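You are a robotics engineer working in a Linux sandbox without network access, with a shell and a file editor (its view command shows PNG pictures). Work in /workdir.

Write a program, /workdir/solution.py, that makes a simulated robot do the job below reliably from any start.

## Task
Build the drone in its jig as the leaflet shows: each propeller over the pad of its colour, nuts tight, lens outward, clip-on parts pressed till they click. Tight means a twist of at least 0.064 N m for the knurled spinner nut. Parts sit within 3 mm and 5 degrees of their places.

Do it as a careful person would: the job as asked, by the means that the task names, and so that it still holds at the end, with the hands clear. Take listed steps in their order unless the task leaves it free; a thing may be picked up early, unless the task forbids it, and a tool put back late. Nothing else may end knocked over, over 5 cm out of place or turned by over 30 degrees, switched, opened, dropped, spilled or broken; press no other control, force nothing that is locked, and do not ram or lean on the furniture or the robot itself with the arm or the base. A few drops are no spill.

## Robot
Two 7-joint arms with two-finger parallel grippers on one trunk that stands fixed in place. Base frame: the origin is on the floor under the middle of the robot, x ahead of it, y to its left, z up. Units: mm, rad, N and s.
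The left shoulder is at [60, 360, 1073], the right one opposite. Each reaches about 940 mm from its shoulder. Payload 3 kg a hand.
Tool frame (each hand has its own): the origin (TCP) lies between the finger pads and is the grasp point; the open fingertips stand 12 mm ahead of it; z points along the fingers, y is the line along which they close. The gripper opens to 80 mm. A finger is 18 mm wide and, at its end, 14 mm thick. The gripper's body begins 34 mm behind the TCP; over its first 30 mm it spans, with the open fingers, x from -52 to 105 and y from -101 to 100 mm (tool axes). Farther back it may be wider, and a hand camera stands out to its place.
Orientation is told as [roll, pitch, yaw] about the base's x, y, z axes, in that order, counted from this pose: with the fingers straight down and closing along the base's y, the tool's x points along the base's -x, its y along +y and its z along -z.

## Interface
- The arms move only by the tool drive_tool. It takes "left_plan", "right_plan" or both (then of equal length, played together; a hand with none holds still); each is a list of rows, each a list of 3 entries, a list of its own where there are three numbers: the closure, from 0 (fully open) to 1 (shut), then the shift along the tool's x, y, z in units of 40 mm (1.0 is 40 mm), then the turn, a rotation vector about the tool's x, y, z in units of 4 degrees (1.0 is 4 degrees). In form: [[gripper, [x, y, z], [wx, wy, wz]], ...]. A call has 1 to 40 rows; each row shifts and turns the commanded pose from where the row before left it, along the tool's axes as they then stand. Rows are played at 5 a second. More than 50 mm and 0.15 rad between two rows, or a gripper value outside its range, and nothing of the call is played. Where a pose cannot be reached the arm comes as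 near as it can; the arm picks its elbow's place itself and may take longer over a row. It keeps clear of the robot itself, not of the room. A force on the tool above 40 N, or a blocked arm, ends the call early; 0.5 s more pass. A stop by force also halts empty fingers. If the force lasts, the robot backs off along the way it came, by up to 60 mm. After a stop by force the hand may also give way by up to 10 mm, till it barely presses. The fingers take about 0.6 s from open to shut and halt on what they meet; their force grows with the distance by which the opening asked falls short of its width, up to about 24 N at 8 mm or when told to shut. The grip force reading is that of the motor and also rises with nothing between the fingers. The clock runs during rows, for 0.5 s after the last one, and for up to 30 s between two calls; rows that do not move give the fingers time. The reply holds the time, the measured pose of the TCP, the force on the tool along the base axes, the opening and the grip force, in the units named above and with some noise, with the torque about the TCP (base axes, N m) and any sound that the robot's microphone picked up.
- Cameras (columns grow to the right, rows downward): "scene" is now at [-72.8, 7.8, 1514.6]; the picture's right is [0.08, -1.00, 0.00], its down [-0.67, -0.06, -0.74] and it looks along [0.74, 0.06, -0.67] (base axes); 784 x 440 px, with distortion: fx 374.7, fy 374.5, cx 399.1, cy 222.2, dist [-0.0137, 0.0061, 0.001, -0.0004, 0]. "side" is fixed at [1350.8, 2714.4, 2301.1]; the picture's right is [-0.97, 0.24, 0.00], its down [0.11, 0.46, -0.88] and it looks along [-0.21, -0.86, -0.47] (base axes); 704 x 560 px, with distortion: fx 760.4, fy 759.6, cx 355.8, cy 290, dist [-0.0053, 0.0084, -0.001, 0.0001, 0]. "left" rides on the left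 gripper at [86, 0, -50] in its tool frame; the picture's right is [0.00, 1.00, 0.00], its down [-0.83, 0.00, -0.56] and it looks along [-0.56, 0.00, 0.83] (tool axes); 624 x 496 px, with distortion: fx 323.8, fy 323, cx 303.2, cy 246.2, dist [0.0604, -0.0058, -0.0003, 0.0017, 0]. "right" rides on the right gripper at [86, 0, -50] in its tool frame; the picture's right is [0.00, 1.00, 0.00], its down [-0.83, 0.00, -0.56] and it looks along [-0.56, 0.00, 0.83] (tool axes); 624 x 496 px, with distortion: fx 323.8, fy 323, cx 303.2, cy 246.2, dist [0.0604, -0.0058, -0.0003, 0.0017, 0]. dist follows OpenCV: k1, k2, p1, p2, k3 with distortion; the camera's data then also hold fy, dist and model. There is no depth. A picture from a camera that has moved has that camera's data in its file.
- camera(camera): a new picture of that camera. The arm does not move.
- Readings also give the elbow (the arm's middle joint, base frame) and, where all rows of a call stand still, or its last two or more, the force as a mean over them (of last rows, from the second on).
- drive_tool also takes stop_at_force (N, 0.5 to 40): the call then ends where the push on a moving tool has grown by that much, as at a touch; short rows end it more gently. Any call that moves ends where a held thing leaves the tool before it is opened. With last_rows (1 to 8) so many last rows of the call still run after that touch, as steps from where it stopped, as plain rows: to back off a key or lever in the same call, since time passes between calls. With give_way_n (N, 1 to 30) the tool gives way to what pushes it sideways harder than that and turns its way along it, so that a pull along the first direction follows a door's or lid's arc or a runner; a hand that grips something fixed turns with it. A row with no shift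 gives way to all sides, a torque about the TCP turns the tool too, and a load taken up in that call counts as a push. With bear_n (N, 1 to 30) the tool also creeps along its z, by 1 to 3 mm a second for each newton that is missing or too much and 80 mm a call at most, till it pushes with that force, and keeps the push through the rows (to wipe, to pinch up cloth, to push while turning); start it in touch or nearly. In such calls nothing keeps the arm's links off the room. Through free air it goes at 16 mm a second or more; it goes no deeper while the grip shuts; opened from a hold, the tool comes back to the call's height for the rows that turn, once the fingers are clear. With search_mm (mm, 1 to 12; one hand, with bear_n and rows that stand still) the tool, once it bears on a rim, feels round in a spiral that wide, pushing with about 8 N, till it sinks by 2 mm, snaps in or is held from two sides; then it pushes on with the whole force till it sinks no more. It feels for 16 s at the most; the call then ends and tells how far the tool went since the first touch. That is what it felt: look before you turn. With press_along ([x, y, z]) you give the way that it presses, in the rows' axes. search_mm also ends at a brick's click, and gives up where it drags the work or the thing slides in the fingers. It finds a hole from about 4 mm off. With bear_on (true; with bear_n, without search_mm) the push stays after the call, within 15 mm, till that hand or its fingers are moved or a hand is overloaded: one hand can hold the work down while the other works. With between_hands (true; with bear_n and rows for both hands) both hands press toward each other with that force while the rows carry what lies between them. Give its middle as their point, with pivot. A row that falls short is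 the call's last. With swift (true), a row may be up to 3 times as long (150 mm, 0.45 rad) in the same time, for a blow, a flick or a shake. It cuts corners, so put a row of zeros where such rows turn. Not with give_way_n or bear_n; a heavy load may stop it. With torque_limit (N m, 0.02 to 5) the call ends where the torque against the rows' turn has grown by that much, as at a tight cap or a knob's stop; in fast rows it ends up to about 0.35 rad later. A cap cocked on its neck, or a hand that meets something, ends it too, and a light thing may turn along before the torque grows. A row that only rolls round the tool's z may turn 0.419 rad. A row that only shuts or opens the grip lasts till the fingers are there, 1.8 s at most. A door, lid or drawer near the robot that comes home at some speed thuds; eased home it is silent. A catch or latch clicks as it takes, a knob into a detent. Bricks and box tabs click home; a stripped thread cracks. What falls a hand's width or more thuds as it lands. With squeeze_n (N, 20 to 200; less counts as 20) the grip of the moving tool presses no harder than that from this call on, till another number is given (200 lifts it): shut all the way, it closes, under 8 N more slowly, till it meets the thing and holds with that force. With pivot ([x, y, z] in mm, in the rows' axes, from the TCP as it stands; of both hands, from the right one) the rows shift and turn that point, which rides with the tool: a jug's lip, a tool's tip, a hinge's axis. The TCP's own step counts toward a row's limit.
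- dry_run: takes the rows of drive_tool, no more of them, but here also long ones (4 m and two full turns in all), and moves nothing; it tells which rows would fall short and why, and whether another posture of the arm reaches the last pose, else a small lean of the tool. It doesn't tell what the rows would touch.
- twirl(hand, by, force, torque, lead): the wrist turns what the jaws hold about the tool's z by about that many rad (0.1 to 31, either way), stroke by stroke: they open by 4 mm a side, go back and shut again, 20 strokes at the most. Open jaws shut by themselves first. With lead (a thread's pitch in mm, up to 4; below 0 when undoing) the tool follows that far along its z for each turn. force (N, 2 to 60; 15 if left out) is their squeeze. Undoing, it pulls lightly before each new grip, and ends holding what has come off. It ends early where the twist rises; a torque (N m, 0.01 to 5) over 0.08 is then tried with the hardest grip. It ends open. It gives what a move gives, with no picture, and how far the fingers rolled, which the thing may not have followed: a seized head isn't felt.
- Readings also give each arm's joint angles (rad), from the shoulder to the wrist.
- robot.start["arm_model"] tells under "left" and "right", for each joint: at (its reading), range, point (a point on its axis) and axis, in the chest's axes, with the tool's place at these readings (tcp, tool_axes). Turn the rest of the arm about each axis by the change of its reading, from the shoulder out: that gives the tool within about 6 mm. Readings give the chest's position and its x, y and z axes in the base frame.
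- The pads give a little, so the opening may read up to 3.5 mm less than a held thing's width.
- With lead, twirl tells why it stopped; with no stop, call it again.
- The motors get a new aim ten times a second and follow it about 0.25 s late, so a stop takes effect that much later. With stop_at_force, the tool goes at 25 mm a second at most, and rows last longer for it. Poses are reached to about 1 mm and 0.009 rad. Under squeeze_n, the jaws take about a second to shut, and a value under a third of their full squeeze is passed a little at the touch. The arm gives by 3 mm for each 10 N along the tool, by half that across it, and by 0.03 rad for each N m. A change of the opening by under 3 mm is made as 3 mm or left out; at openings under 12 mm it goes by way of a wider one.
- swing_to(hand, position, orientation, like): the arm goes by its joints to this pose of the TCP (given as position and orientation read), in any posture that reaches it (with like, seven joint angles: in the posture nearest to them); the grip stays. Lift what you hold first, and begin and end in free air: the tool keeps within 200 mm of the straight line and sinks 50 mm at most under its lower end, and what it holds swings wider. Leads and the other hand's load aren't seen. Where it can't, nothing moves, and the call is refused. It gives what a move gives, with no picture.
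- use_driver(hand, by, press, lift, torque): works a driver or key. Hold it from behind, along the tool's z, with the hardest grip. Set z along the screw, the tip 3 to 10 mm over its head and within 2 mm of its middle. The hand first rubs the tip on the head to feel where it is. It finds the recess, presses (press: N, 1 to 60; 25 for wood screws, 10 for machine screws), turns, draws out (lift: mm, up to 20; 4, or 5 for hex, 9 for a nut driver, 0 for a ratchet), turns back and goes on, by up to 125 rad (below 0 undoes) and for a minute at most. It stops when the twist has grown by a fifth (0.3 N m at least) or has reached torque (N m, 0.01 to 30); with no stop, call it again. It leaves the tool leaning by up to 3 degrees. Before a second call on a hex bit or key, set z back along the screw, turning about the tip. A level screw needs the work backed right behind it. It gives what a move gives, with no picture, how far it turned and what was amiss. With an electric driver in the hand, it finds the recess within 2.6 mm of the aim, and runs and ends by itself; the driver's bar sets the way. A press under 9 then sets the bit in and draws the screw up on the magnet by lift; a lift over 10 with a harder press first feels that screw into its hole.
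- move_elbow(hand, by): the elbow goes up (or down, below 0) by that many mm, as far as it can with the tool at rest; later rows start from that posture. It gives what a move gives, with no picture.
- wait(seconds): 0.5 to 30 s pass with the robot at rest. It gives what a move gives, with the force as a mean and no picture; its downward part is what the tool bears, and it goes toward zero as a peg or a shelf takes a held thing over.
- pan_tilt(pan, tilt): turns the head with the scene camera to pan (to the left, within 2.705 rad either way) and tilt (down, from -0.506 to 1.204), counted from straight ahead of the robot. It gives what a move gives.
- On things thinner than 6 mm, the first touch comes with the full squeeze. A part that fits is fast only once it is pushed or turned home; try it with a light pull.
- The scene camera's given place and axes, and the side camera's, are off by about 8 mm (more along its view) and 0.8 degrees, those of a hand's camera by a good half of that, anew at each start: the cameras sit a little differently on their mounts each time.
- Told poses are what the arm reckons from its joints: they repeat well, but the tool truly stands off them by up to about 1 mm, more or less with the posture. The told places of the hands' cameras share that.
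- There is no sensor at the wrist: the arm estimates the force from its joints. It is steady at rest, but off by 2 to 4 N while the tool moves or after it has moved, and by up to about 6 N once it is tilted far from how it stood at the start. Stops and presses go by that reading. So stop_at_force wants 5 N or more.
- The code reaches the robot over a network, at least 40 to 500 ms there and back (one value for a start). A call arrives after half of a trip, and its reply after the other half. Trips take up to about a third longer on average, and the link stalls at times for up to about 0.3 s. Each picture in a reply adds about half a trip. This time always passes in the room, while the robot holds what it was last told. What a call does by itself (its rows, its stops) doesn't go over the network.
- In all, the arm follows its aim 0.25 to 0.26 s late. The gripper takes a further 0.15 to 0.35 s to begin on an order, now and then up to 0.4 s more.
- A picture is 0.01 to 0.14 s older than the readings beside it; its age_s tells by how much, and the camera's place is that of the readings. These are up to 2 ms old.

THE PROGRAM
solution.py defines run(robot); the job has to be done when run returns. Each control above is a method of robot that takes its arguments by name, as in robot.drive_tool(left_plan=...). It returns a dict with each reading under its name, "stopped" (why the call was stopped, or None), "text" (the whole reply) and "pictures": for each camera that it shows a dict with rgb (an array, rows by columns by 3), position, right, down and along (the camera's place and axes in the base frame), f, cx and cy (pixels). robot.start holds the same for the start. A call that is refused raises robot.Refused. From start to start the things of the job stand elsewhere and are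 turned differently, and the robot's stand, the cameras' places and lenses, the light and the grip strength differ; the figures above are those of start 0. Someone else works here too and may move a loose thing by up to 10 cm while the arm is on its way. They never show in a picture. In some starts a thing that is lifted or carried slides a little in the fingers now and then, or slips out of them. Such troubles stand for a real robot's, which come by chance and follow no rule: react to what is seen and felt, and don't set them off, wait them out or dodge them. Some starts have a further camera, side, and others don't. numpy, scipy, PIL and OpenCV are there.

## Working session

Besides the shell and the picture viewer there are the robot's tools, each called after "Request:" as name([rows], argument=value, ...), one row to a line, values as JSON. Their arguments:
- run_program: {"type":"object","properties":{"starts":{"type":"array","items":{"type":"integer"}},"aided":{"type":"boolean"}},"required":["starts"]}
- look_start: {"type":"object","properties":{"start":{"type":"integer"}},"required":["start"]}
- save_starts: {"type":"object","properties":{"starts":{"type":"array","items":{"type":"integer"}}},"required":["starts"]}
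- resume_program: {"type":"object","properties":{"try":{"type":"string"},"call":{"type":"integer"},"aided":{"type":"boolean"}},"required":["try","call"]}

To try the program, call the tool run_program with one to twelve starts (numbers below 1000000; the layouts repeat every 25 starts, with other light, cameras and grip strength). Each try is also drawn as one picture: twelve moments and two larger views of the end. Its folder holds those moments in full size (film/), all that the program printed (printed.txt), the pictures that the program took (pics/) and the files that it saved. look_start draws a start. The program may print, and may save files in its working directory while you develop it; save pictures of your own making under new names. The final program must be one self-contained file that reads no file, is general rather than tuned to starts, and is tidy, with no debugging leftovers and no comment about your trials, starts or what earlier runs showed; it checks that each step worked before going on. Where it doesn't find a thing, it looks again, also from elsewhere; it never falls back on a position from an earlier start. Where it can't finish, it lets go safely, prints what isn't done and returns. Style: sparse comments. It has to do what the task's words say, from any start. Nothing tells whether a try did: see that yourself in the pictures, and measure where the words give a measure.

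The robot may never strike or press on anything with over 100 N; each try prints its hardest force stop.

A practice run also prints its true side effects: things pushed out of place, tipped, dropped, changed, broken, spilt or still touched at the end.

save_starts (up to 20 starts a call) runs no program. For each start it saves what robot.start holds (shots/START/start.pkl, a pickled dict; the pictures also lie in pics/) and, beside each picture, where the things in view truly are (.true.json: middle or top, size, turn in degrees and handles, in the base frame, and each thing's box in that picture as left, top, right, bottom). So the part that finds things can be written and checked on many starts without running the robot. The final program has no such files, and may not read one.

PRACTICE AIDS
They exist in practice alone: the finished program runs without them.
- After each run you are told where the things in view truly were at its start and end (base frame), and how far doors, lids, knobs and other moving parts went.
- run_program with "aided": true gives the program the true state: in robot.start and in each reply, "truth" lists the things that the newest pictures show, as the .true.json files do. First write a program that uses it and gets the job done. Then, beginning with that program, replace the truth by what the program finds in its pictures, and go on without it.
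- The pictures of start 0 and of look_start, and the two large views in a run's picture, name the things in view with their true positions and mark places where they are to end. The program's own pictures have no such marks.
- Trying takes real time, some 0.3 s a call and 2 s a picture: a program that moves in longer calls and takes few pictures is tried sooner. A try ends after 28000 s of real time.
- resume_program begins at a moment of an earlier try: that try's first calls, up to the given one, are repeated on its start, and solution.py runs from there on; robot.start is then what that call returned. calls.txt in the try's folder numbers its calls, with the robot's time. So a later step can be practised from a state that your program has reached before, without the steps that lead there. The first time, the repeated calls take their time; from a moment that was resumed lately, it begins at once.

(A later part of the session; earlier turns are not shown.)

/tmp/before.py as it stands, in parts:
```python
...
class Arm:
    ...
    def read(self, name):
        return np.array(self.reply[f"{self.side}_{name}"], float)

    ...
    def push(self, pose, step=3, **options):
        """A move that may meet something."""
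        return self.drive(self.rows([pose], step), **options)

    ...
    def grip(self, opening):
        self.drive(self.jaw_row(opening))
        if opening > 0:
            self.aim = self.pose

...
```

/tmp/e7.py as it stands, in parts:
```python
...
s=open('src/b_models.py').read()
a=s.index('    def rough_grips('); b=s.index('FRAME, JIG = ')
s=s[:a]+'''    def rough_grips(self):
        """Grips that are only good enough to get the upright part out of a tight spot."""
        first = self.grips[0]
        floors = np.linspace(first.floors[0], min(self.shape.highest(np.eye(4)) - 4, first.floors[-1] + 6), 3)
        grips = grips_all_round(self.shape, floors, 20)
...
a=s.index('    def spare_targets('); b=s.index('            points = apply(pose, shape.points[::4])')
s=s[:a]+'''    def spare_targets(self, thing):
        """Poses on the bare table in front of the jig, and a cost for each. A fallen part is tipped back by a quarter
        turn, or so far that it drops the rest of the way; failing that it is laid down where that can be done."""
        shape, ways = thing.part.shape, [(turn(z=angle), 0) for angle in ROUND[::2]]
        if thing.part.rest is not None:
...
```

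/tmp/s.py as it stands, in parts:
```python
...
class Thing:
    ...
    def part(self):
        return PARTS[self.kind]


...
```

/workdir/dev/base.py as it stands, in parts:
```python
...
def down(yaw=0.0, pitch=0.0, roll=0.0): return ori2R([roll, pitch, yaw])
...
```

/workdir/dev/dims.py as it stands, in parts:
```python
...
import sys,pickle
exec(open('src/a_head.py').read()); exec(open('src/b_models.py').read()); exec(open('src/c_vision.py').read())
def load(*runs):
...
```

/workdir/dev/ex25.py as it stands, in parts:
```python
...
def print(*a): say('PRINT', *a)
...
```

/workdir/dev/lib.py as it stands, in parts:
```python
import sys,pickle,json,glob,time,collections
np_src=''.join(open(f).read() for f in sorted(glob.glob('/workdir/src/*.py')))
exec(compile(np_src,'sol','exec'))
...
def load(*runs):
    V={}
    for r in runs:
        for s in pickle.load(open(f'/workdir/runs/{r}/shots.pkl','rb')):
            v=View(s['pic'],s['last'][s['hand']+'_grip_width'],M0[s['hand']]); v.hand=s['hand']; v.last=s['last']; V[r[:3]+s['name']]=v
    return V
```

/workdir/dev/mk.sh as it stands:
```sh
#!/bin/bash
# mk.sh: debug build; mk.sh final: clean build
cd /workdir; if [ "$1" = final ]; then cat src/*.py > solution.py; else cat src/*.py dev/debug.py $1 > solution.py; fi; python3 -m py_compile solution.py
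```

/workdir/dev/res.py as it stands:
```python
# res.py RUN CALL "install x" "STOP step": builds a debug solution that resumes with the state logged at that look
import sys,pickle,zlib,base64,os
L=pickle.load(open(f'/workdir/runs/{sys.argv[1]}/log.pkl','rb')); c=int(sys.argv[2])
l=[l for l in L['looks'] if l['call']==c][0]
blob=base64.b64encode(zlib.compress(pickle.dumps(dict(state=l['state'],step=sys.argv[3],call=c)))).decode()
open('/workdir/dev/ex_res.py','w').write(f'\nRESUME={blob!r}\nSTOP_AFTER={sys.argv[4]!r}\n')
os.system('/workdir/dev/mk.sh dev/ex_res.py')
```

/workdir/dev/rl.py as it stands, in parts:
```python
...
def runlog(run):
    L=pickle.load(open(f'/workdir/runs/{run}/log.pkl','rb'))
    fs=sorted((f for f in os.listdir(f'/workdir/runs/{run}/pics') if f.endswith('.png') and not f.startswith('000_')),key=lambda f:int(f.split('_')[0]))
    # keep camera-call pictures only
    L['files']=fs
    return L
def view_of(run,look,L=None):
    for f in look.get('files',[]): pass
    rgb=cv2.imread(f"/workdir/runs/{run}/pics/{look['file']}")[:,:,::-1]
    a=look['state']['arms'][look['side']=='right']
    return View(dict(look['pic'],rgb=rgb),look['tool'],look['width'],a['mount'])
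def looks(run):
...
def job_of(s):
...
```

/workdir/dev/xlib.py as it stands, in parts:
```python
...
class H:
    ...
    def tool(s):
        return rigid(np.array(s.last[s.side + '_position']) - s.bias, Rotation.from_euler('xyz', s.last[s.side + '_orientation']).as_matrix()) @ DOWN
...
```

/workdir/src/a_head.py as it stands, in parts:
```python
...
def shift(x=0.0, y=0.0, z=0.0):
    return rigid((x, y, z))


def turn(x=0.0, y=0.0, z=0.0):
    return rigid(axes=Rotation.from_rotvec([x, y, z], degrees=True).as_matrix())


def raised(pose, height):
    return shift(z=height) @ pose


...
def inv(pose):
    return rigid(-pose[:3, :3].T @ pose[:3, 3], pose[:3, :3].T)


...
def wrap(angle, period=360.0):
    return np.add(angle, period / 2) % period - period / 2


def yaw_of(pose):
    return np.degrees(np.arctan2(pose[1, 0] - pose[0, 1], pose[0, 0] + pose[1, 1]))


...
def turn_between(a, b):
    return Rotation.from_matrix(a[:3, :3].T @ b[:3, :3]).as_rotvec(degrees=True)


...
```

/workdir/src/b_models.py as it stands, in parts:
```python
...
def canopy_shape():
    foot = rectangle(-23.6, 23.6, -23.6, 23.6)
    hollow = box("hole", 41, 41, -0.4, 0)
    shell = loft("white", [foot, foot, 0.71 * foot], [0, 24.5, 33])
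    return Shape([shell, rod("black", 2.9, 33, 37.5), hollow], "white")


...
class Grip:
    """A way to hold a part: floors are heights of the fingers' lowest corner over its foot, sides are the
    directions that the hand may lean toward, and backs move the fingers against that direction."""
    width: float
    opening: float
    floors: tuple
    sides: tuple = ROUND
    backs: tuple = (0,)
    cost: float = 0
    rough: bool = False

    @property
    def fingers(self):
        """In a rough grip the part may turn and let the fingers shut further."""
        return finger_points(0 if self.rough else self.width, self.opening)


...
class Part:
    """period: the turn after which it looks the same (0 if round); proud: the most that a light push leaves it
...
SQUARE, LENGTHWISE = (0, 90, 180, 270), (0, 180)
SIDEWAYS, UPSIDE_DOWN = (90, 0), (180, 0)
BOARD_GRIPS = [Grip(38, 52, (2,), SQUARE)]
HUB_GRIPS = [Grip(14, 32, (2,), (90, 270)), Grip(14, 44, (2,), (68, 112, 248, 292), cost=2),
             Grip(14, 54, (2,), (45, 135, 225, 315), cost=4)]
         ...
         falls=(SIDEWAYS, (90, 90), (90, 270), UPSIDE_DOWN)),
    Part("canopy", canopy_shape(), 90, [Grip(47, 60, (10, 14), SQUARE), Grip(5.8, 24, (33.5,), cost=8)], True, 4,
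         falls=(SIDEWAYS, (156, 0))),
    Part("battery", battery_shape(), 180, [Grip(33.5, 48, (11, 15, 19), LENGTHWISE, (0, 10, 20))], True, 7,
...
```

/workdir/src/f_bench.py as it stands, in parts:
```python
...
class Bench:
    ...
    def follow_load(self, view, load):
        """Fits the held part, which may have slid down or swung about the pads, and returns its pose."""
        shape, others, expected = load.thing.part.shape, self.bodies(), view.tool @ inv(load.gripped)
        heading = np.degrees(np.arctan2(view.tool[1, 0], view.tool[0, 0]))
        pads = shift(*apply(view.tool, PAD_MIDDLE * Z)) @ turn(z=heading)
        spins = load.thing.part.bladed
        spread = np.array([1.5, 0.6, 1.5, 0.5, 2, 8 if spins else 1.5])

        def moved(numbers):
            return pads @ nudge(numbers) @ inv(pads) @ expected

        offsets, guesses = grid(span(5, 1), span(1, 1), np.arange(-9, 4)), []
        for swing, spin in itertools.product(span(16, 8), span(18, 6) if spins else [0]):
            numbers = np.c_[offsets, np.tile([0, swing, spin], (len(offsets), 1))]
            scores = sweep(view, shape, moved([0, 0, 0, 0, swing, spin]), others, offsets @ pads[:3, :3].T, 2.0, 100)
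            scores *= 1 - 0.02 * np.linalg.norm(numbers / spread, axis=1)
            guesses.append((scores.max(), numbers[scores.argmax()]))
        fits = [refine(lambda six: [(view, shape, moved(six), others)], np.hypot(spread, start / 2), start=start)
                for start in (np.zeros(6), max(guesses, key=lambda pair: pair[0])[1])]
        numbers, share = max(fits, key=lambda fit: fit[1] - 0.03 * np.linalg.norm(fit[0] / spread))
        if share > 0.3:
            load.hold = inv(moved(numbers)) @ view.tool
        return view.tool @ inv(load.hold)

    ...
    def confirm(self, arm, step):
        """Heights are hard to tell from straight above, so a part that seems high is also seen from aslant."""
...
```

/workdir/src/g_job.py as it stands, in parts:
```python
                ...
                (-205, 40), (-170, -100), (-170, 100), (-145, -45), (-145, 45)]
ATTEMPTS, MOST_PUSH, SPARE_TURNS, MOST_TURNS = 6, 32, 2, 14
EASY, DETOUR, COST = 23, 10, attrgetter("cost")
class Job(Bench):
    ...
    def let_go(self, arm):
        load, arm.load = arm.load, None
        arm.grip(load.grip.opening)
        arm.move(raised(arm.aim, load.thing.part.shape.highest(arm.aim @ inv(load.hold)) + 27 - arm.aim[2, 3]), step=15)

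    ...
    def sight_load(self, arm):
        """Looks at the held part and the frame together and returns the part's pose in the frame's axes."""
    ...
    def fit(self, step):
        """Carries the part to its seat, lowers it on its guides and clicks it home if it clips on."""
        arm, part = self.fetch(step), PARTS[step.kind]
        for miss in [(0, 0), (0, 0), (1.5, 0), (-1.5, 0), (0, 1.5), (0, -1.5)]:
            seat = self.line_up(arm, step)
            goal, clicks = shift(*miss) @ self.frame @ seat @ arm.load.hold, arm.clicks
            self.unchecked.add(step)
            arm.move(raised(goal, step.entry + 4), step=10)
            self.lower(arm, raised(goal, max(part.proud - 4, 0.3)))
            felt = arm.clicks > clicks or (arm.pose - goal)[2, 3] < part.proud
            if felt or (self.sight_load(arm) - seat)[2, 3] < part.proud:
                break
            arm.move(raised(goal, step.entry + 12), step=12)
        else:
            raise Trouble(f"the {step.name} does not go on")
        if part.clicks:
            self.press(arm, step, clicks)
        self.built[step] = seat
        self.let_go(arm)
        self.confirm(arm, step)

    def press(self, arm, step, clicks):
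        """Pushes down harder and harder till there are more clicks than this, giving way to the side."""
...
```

```bash
cd /workdir && cat > /tmp/p.py <<'E'
def sub(f,a,b):
    p='/workdir/src/'+f; s=open(p).read(); assert s.count(a)==1,(f,a,s.count(a)); open(p,'w').write(s.replace(a,b))
B,F,G='b_models.py','f_bench.py','g_job.py'
sub(B,'''    rough: bool = False

''','''    rough: bool = False
    swivels: bool = False

''')
sub(B,'''    Part("canopy", canopy_shape(), 90, [Grip(47, 60, (10, 14), SQUARE), Grip(5.8, 24, (33.5,), cost=8)], True, 4,
         falls=(SIDEWAYS, (156, 0))),''','''    Part("canopy", canopy_shape(), 90, CANOPY_GRIPS, True, 4, falls=(SIDEWAYS, (156, 0))),''')
sub(B,'''HUB_GRIPS = [''','''CANOPY_GRIPS = [Grip(47, 60, (10, 14), SQUARE), Grip(5.8, 24, (33.5,), cost=8, swivels=True)]
HUB_GRIPS = [''')
sub(F,"spins = load.thing.part.bladed\n","spins = load.thing.part.bladed or load.grip.swivels\n")
sub(G,"for miss in [(0, 0), (0, 0), (1.5, 0), (-1.5, 0), (0, 1.5), (0, -1.5)]:","for miss in MISSES:")
sub(G,"ATTEMPTS, MOST_PUSH","MISSES = [(0, 0), (-0.8, 0), (0, 0), (-1.5, 0), (0, 1.1), (0, -1.1), (1.1, 0)]\nATTEMPTS, MOST_PUSH")
sub(G,'''        if part.clicks:
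            self.press(arm, step, clicks)
        self.built[step] = seat
        self.let_go(arm)
        self.confirm(arm, step)
''','''        if arm.load.grip.swivels:
            self.square_up(arm, seat)
        if part.clicks:
            self.press(arm, step, clicks)
        self.built[step] = seat
        self.let_go(arm)
        self.confirm(arm, step)

    def square_up(self, arm, seat):
        """Turns back a part that has swivelled between the fingers on its way down."""
        for _ in range(3):
            pose = self.sight_load(arm)
            askew, about = wrap(yaw_of(pose) - yaw_of(seat)), shift(*(self.frame @ pose)[:3, 3])
            if abs(askew) < 1.5:
                break
            arm.push(about @ turn(z=-askew) @ inv(about) @ arm.aim)
''')
E
python3 /tmp/p.py && cat dev/lib.py | head -8 && cat > dev/t35.py <<'E'
exec(open('/workdir/dev/rl.py').read())
import glob
for d in sorted(glob.glob('/workdir/runs/02[269]_start*')):
    run=d.split('/')[-1]
    try: L=runlog(run)['looks']
    except Exception: continue
    if not any((l['state']['arms'][l['side']=='right']['load'] or {}).get('kind')=='canopy' and l['state']['arms'][l['side']=='right']['load']['grip']['width']<8 for l in L): continue
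    for l in looks(run):
        c=l['state']['arms'][l['side']=='right']['load']
        if c and c['kind']=='canopy' and c['grip']['width']<8:
            out=[]
            for sw in (False,True):
                j=job_of(l['state']); a=j.arms[l['side']=='right']; a.load.grip.swivels=sw; v=view_of(run,l); e=v.tool@inv(a.load.gripped)
                p=j.follow_load(v,a.load); out.append(np.r_[(p-e)[:3,3],turn_between(e,p)[2]].round(1))
            print(run,l['call'],*out)
E
OMP_NUM_THREADS=1 python3 dev/t35.py
```

```text
import sys,pickle,json,glob,time,collections
np_src=''.join(open(f).read() for f in sorted(glob.glob('/workdir/src/*.py')))
exec(compile(np_src,'sol','exec'))
np.set_printoptions(precision=2,suppress=True,linewidth=170)
def draw(v,items,sc=1.5,col=None):
    im=cv2.resize(np.clip(v.rgb[:,:,::-1],0,255).astype(np.uint8),None,fx=sc,fy=sc,interpolation=cv2.INTER_CUBIC)
    for it in items:
        shape,pose,others=it[:3]
022_start26 93 [-0.4  0.1 -0.1 -0.2] [-0.4  0.1 -0.1 -0.2]
022_start27 90 [ 0.3  0.1  0.2 -0.1] [ 0.3  0.1  0.2 -0.1]
022_start28 101 [ 0.2  0.2  0.3 -0.3] [ 0.2  0.2  0.3 -0.3]
022_start33 101 [ 0.1 -0.   0.4 -0.2] [ 0.1 -0.   0.4 -0.2]
022_start36 93 [ 0.1 -0.1  0.5 -0. ] [ 0.1 -0.1  0.5 -0. ]
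022_start37 92 [ 0.2  0.1 -0.3  0. ] [ 0.2  0.1 -0.3  0. ]
026_start67 108 [ 0.7  0.1 -0.3 -0.5] [ 0.7  0.2 -0.3 -0.6]
026_start70 144 [0.8 0.2 0.  0.1] [0.8 0.2 0.  0.1]
026_start73 193 [ 0.1 -0.1  0.2  0.6] [ 0.1 -0.1  0.2  0.6]
026_start76 108 [ 0.2 -0.  -0.  -0.2] [ 0.2 -0.  -0.  -0.2]
026_start78 147 [ 0.4  0.2  0.3 -0.1] [ 0.4  0.2  0.3 -0.1]
029_start100 93 [ 0.1 -0.1  0.  -0.4] [ 0.1 -0.   0.  -0.4]
029_start101 93 [-0.5  0.1 -0.1 -0.5] [-0.5  0.1 -0.1 -0.5]
029_start102 93 [ 0.3  0.1 -0.4  0.3] [ 0.3  0.1 -0.4  0.3]
029_start103 93 [-0.1 -0.2  0.3  0.2] [-0.1 -0.2  0.3  0.2]
029_start108 92 [-0.2 -0.2  0.1 -0.1] [-0.2 -0.2  0.1 -0.1]
029_start111 94 [ 0.2 -0.1  0.2 -0. ] [ 0.2 -0.1  0.2 -0. ]
```

```bash
cd /workdir && python3 dev/res.py 029_start108 92 "install canopy" "install battery" && cat >> dev/ex_res.py <<'E'
_install = Job.install
def install(j, step):
    arm = j.arms[1]; arm.load.grip.swivels = True; arm.aim = raised(arm.pose, -1.9); seat = step.seat
    j.square_up(arm, seat); j.press(arm, step, arm.clicks); j.built[step] = seat; j.let_go(arm); j.confirm(arm, step)
Job.install = install
E
dev/mk.sh dev/ex_res.py
```

```text
(no output)
```

Request:
resume_program(try="029_start108", call=97)

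```text
start 108: the program ran to its end; ended at 167 s after 13 calls; force stops 0; side effects: none; picture: runs/031_start108/film.png
truly, at the start (base frame, mm): motor middle [634.0, -143.0, 757.0], turned -87.0 degrees; propeller middle [678.0, 381.0, 760.0], turned -96.0 degrees; motor middle [638.0, -208.0, 757.0], turned -87.0 degrees; propeller middle [747.0, 374.0, 760.0], turned -96.0 degrees; motor middle [699.0, -140.0, 757.0], turned -87.0 degrees; propeller middle [817.0, 366.0, 760.0], turned -96.0 degrees; motor middle [702.0, -205.0, 757.0], turned -87.0 degrees; propeller middle [886.0, 358.0, 760.0], turned -96.0 degrees; power board middle [774.0, -135.0, 752.0], turned -87.0 degrees; flight board middle [778.0, -210.0, 752.0], turned -87.0 degrees; knurled spinner nut middle [667.0, 280.0, 758.0], turned -96.0 degrees; knurled spinner nut middle [736.0, 272.0, 758.0], turned -96.0 degrees; knurled spinner nut middle [806.0, 265.0, 758.0], turned -96.0 degrees; knurled spinner nut middle [875.0, 257.0, 758.0], turned -96.0 degrees; nose camera middle [642.0, -278.0, 758.0], turned -87.0 degrees; canopy middle [859.0, -134.0, 767.0], turned -87.0 degrees
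truly, at the end (base frame, mm): motor middle [634.0, -143.0, 757.0], turned -87.0 degrees; propeller middle [678.0, 381.0, 760.0], turned -96.0 degrees; motor middle [638.0, -208.0, 757.0], turned -87.0 degrees; propeller middle [747.0, 374.0, 760.0], turned -96.0 degrees; motor middle [699.0, -140.0, 757.0], turned -87.0 degrees; propeller middle [817.0, 366.0, 760.0], turned -96.0 degrees; motor middle [702.0, -205.0, 757.0], turned -87.0 degrees; propeller middle [886.0, 358.0, 760.0], turned -96.0 degrees; knurled spinner nut middle [667.0, 280.0, 758.0], turned -96.0 degrees; knurled spinner nut middle [736.0, 272.0, 758.0], turned -96.0 degrees; knurled spinner nut middle [806.0, 265.0, 758.0], turned -96.0 degrees; knurled spinner nut middle [875.0, 257.0, 758.0], turned -96.0 degrees; nose camera middle [700.0, 62.0, 793.0], turned -90.0 degrees; canopy middle [754.0, 63.0, 802.0], turned -89.0 degrees; flight battery middle [863.0, -211.0, 762.0], turned -87.0 degrees; position puck middle [721.0, -276.0, 754.0], turned -87.0 degrees
```

```bash
cd /workdir && cut -c1-200 $(ls -d runs/03*_start108 | tail -1)/log.txt
```

```text
[  92      0] == install canopy real 0 cpu 1
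[  93      0]   load [-0.43 -0.02 -0.41 -0.14  0.6   3.82] [0.88, 0.36]
[  93      0]   frame [769.25  62.8  781.26] 0.18 [0.7, 0.7]
[  93      0]   sight [ 0.27 -0.23  2.29 -0.22  0.36  3.75] F [-2.3 -1.   5.9] w 4.5
[  95    158]   load [-0.51 -0.06 -0.54 -0.1   0.55  3.97] [0.93, 0.59]
[  95    158]   frame [769.36  62.75 781.08] 0.13 [0.69, 0.69]
[  95    158]   sight [ 0.49  0.21  1.95 -0.11  0.22  0.44] F [-0.5  0.2  5.3] w 4.5
[ 101    163]     ! drive_tool None snap
[ 102    164]   press True 831.6/8 831.6/10 831.5/14 831.5/17 831.4/20 830.2/21 830.2/4
[ 105    167]   frame [770.03  62.95 781.19] 0.15 [0.71, 0.71]
[ 105    167]   gauge canopy [-0.27  0.01  0.67  0.    0.    0.39] 0.51
[ 105    167] end real 16 cpu 2
```

```bash
cd /workdir && for s in 104 107 109; do echo "--- $s"; grep -E "== |PRINT|second|set aside|PRESS_HOME|ELBOW" runs/029_start$s/log.txt | cut -c1-110 | sed 's/ real.*//' | awk '{printf "%s | ", $0} END {print ""}' | sed 's/\[ *[0-9]* *\([0-9]*\)\] */\1 /g; s/== //g; s/install //g' | cut -c1-2200; done
```

```text
--- 104
85 power board | 112 flight board | 140 nose camera | 176 canopy | 212 battery | 248 set aside az40 t1 W598 b40 r-182 s0 | 298 far left motor | 329 far right motor | 364 near right motor | 392 near left motor | 424 far left propeller | 433 ELBOW right [-1.12  0.35  0.89  2.11 -0.37  0.84 -2.63] [-0.45  0.23  0.19  2.13 -0.06  0.79 - | 472 far right propeller | 501 near right propeller | 530 near left propeller | 594 far left nut | 633 far right nut | 668 near right nut | 674 ELBOW right [-0.93  0.29  0.68  2.12 -0.24  0.81 -2.72] [-0.93  0.29  0.68  2.12 -0.24  0.81 - | 701 near left nut | 728 align far left propeller | 752 align far right propeller | 769 ELBOW right [-0.92  0.29  0.68  2.12 -0.25  0.81 -2.72] [-0.92  0.29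  0.68  2.12 -0.25  0.81 - | 796 align near right propeller | 800 align near left propeller | 806 ELBOW right [-0.88  0.28  0.62  2.12 -0.22  0.81 -2.74] [-0.88  0.28  0.62  2.12 -0.22  0.81 - | 832 tighten far left nut | 1079 tighten far right nut | 1401 tighten near right nut | 1501 tighten near left nut | 1604 antenna | 1638 set aside az0 t0 W610 b46 r-143 s0 | 1704 puck | 1710 ELBOW left [-0.86  0.27  0.61  2.12 -0.21  0.8  -2.74] [-0.86  0.27  0.61  2.12 -0.21  0.8  -2 | 1744 align far left propeller | 1771 align far right propeller | 1777 ELBOW left [-0.87  0.27  0.62  2.12 -0.22  0.82 -2.74] [-0.87  0.27  0.62  2.12 -0.22  0.82 -2 | 1782 align near right propeller | 1802 align near left propeller | 1830 PRINT The drone is built. | 1836 ELBOW left [-0.9   0.28  0.65  2.12 -0.24  0.81 -2.72] [-0.9   0.28  0.65  2.12 -0.24  0.81 -2 | 
--- 107
74 power board | 99 flight board | 122 nose camera | 151 canopy | 182 battery | 206 set aside az20 t0 W605 b46 r-162 s0 | 231 set aside az-100 t0 W617 b44 r-37 s0 | 276 far left motor | 302 far right motor | 321 PRINT the right arm was stopped: stopped in row 5 (right hand): the held thing left the tool; th | 332 second ('motor', 90, 0) 0.42 [-100.23 -195.08  -33.56] yaw 87 tilt 0.0 | 363 set aside az0 t11 W609 b34 r-124 s13 | 378 second ('motor', 90, 0) 0.41 [-205.04   84.65  -39.3 ] yaw -180 tilt 0.0 | 400 PRINT the right arm was stopped: stopped in row 13 (right hand): the held thing left the tool; t | 443 second ('motor', 180, 0) 0.27 [-115.79  120.85  -38.5 ] yaw 135 tilt 3.6 | 556 set aside az42 t44 W564 b51 r-48 s62 | 570 second ('motor', 90, 0) 0.52 [-175.17  -61.55  -39.3 ] yaw 44 tilt 0.0 | 599 set aside az0 t3 W641 b50 r-137 s3 | 614 second ('motor', 90, 0) 0.42 [-206.69   85.97  -39.3 ] yaw -179 tilt 0.0 | 646 set aside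 az-19 t45 W607 b44 r-58 s70 | 660 second motor 0.49 [-173.53   55.83  -39.26] yaw 0 tilt 0.0 | 692 near right motor | 716 near left motor | 752 far left propeller | 780 far right propeller | 806 near right propeller | 841 near left propeller | 869 far left nut | 894 far right nut | 927 near right nut | 960 near left nut | 996 align far left propeller | 1016 align far right propeller | 1057 align near right propeller | 1090 align near left propeller | 1117 tighten far left nut | 1354 tighten far right nut | 1661 tighten near right nut | 1752 tighten near left nut | 1834 antenna | 1888 puck | 1922 align far left propeller | 1931 align far right propeller | 1941 align near right propeller | 1960 align near left propeller | 1969 PRINT The drone is built. | 
--- 109
72 power board | 96 flight board | 117 nose camera | 145 canopy | 174 battery | 198 set aside az20 t8 W581 b34 r-159 s4 | 240 PRESS_HOME battery | 268 far left motor | 292 far right motor | 328 near right motor | 340 PRINT the right arm was stopped: stopped in row 4 (right hand): the held thing left the tool; th | 350 second motor 0.53 [ -34.68 -265.71  -33.5 ] yaw 0 tilt 0.0 | 373 near left motor | 396 far left propeller | 402 ELBOW right [-0.86  0.27  0.61  2.12 -0.22  0.81 -2.73] [-0.86  0.27  0.61  2.12 -0.22  0.81 - | 424 far right propeller | 447 near right propeller | 473 near left propeller | 496 far left nut | 518 far right nut | 554 near right nut | 575 near left nut | 600 align far left propeller | 620 align far right propeller | 635 ELBOW right [-0.9   0.28  0.65  2.12 -0.23  0.81 -2.73] [-0.9   0.28  0.65  2.12 -0.23  0.81 - | 660 align near right propeller | 691 align near left propeller | 696 ELBOW right [-0.87  0.27  0.62  2.12 -0.21  0.8  -2.74] [-0.87  0.27  0.62  2.12 -0.21  0.8  - | 716 tighten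 far left nut | 946 tighten far right nut | 1247 tighten near right nut | 1337 tighten near left nut | 1416 antenna | 1432 PRINT the left arm was stopped: stopped in row 4 (left hand): the held thing left the tool; the  | 1443 second antenna 0.66 [-161.1    -2.09  -39.3 ] yaw 1 tilt 0.0 | 1487 puck | 1518 align far left propeller | 1541 align far right propeller | 1550 align near right propeller | 1553 align near left propeller | 1591 PRINT The drone is built. | 
```

View /workdir/runs/029_start107/film.png

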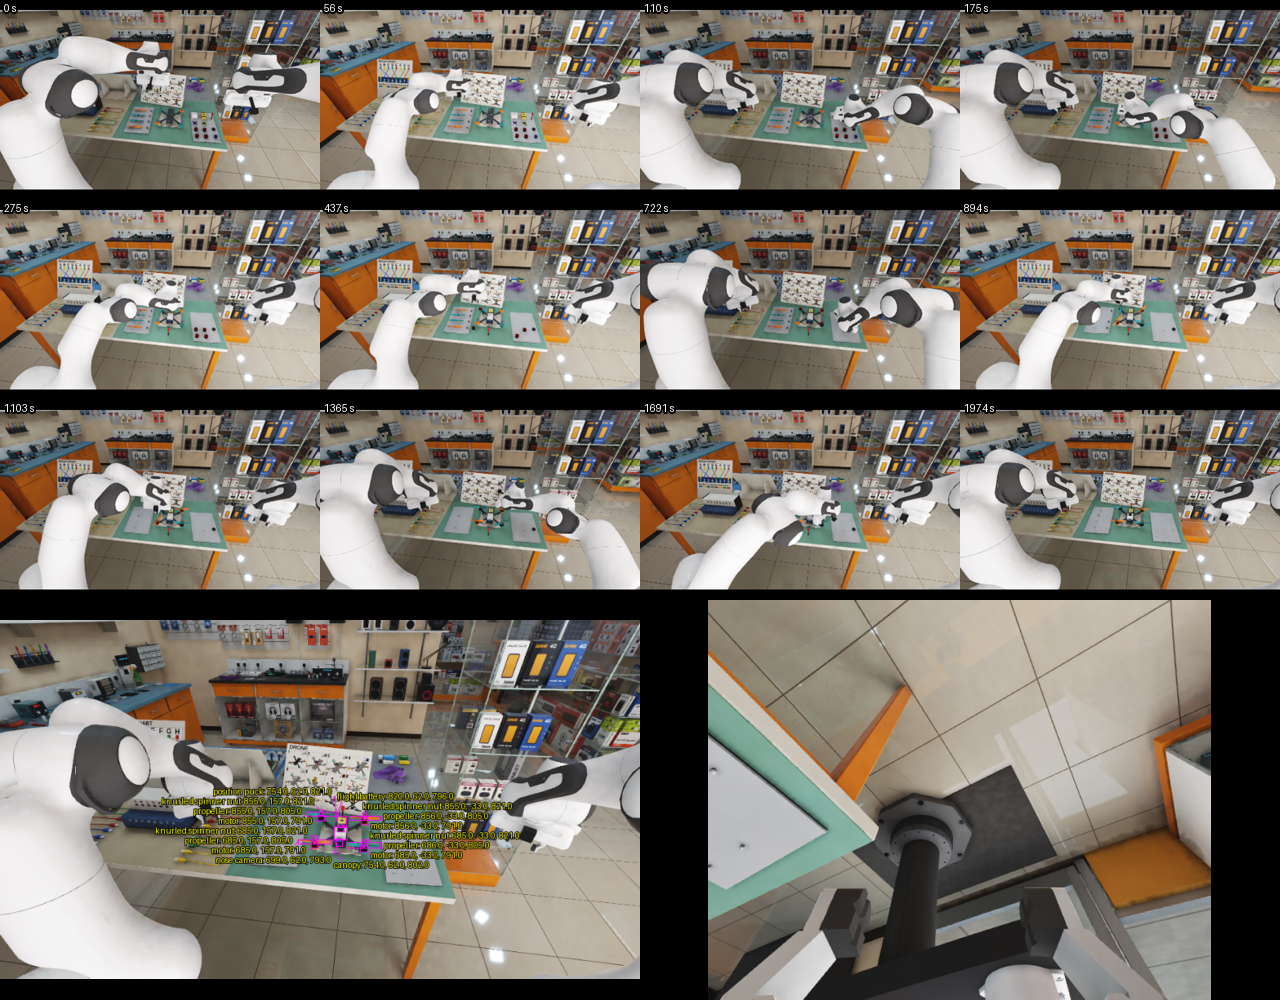

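```bash
cd /workdir && dev/mk.sh final && cp -r src old/src_032 && grep -c "" solution.py && grep -n "open(\|pickle\|truth\|imwrite" solution.py; awk 'length>120' solution.py | wc -l
```

```text
1864
0
```

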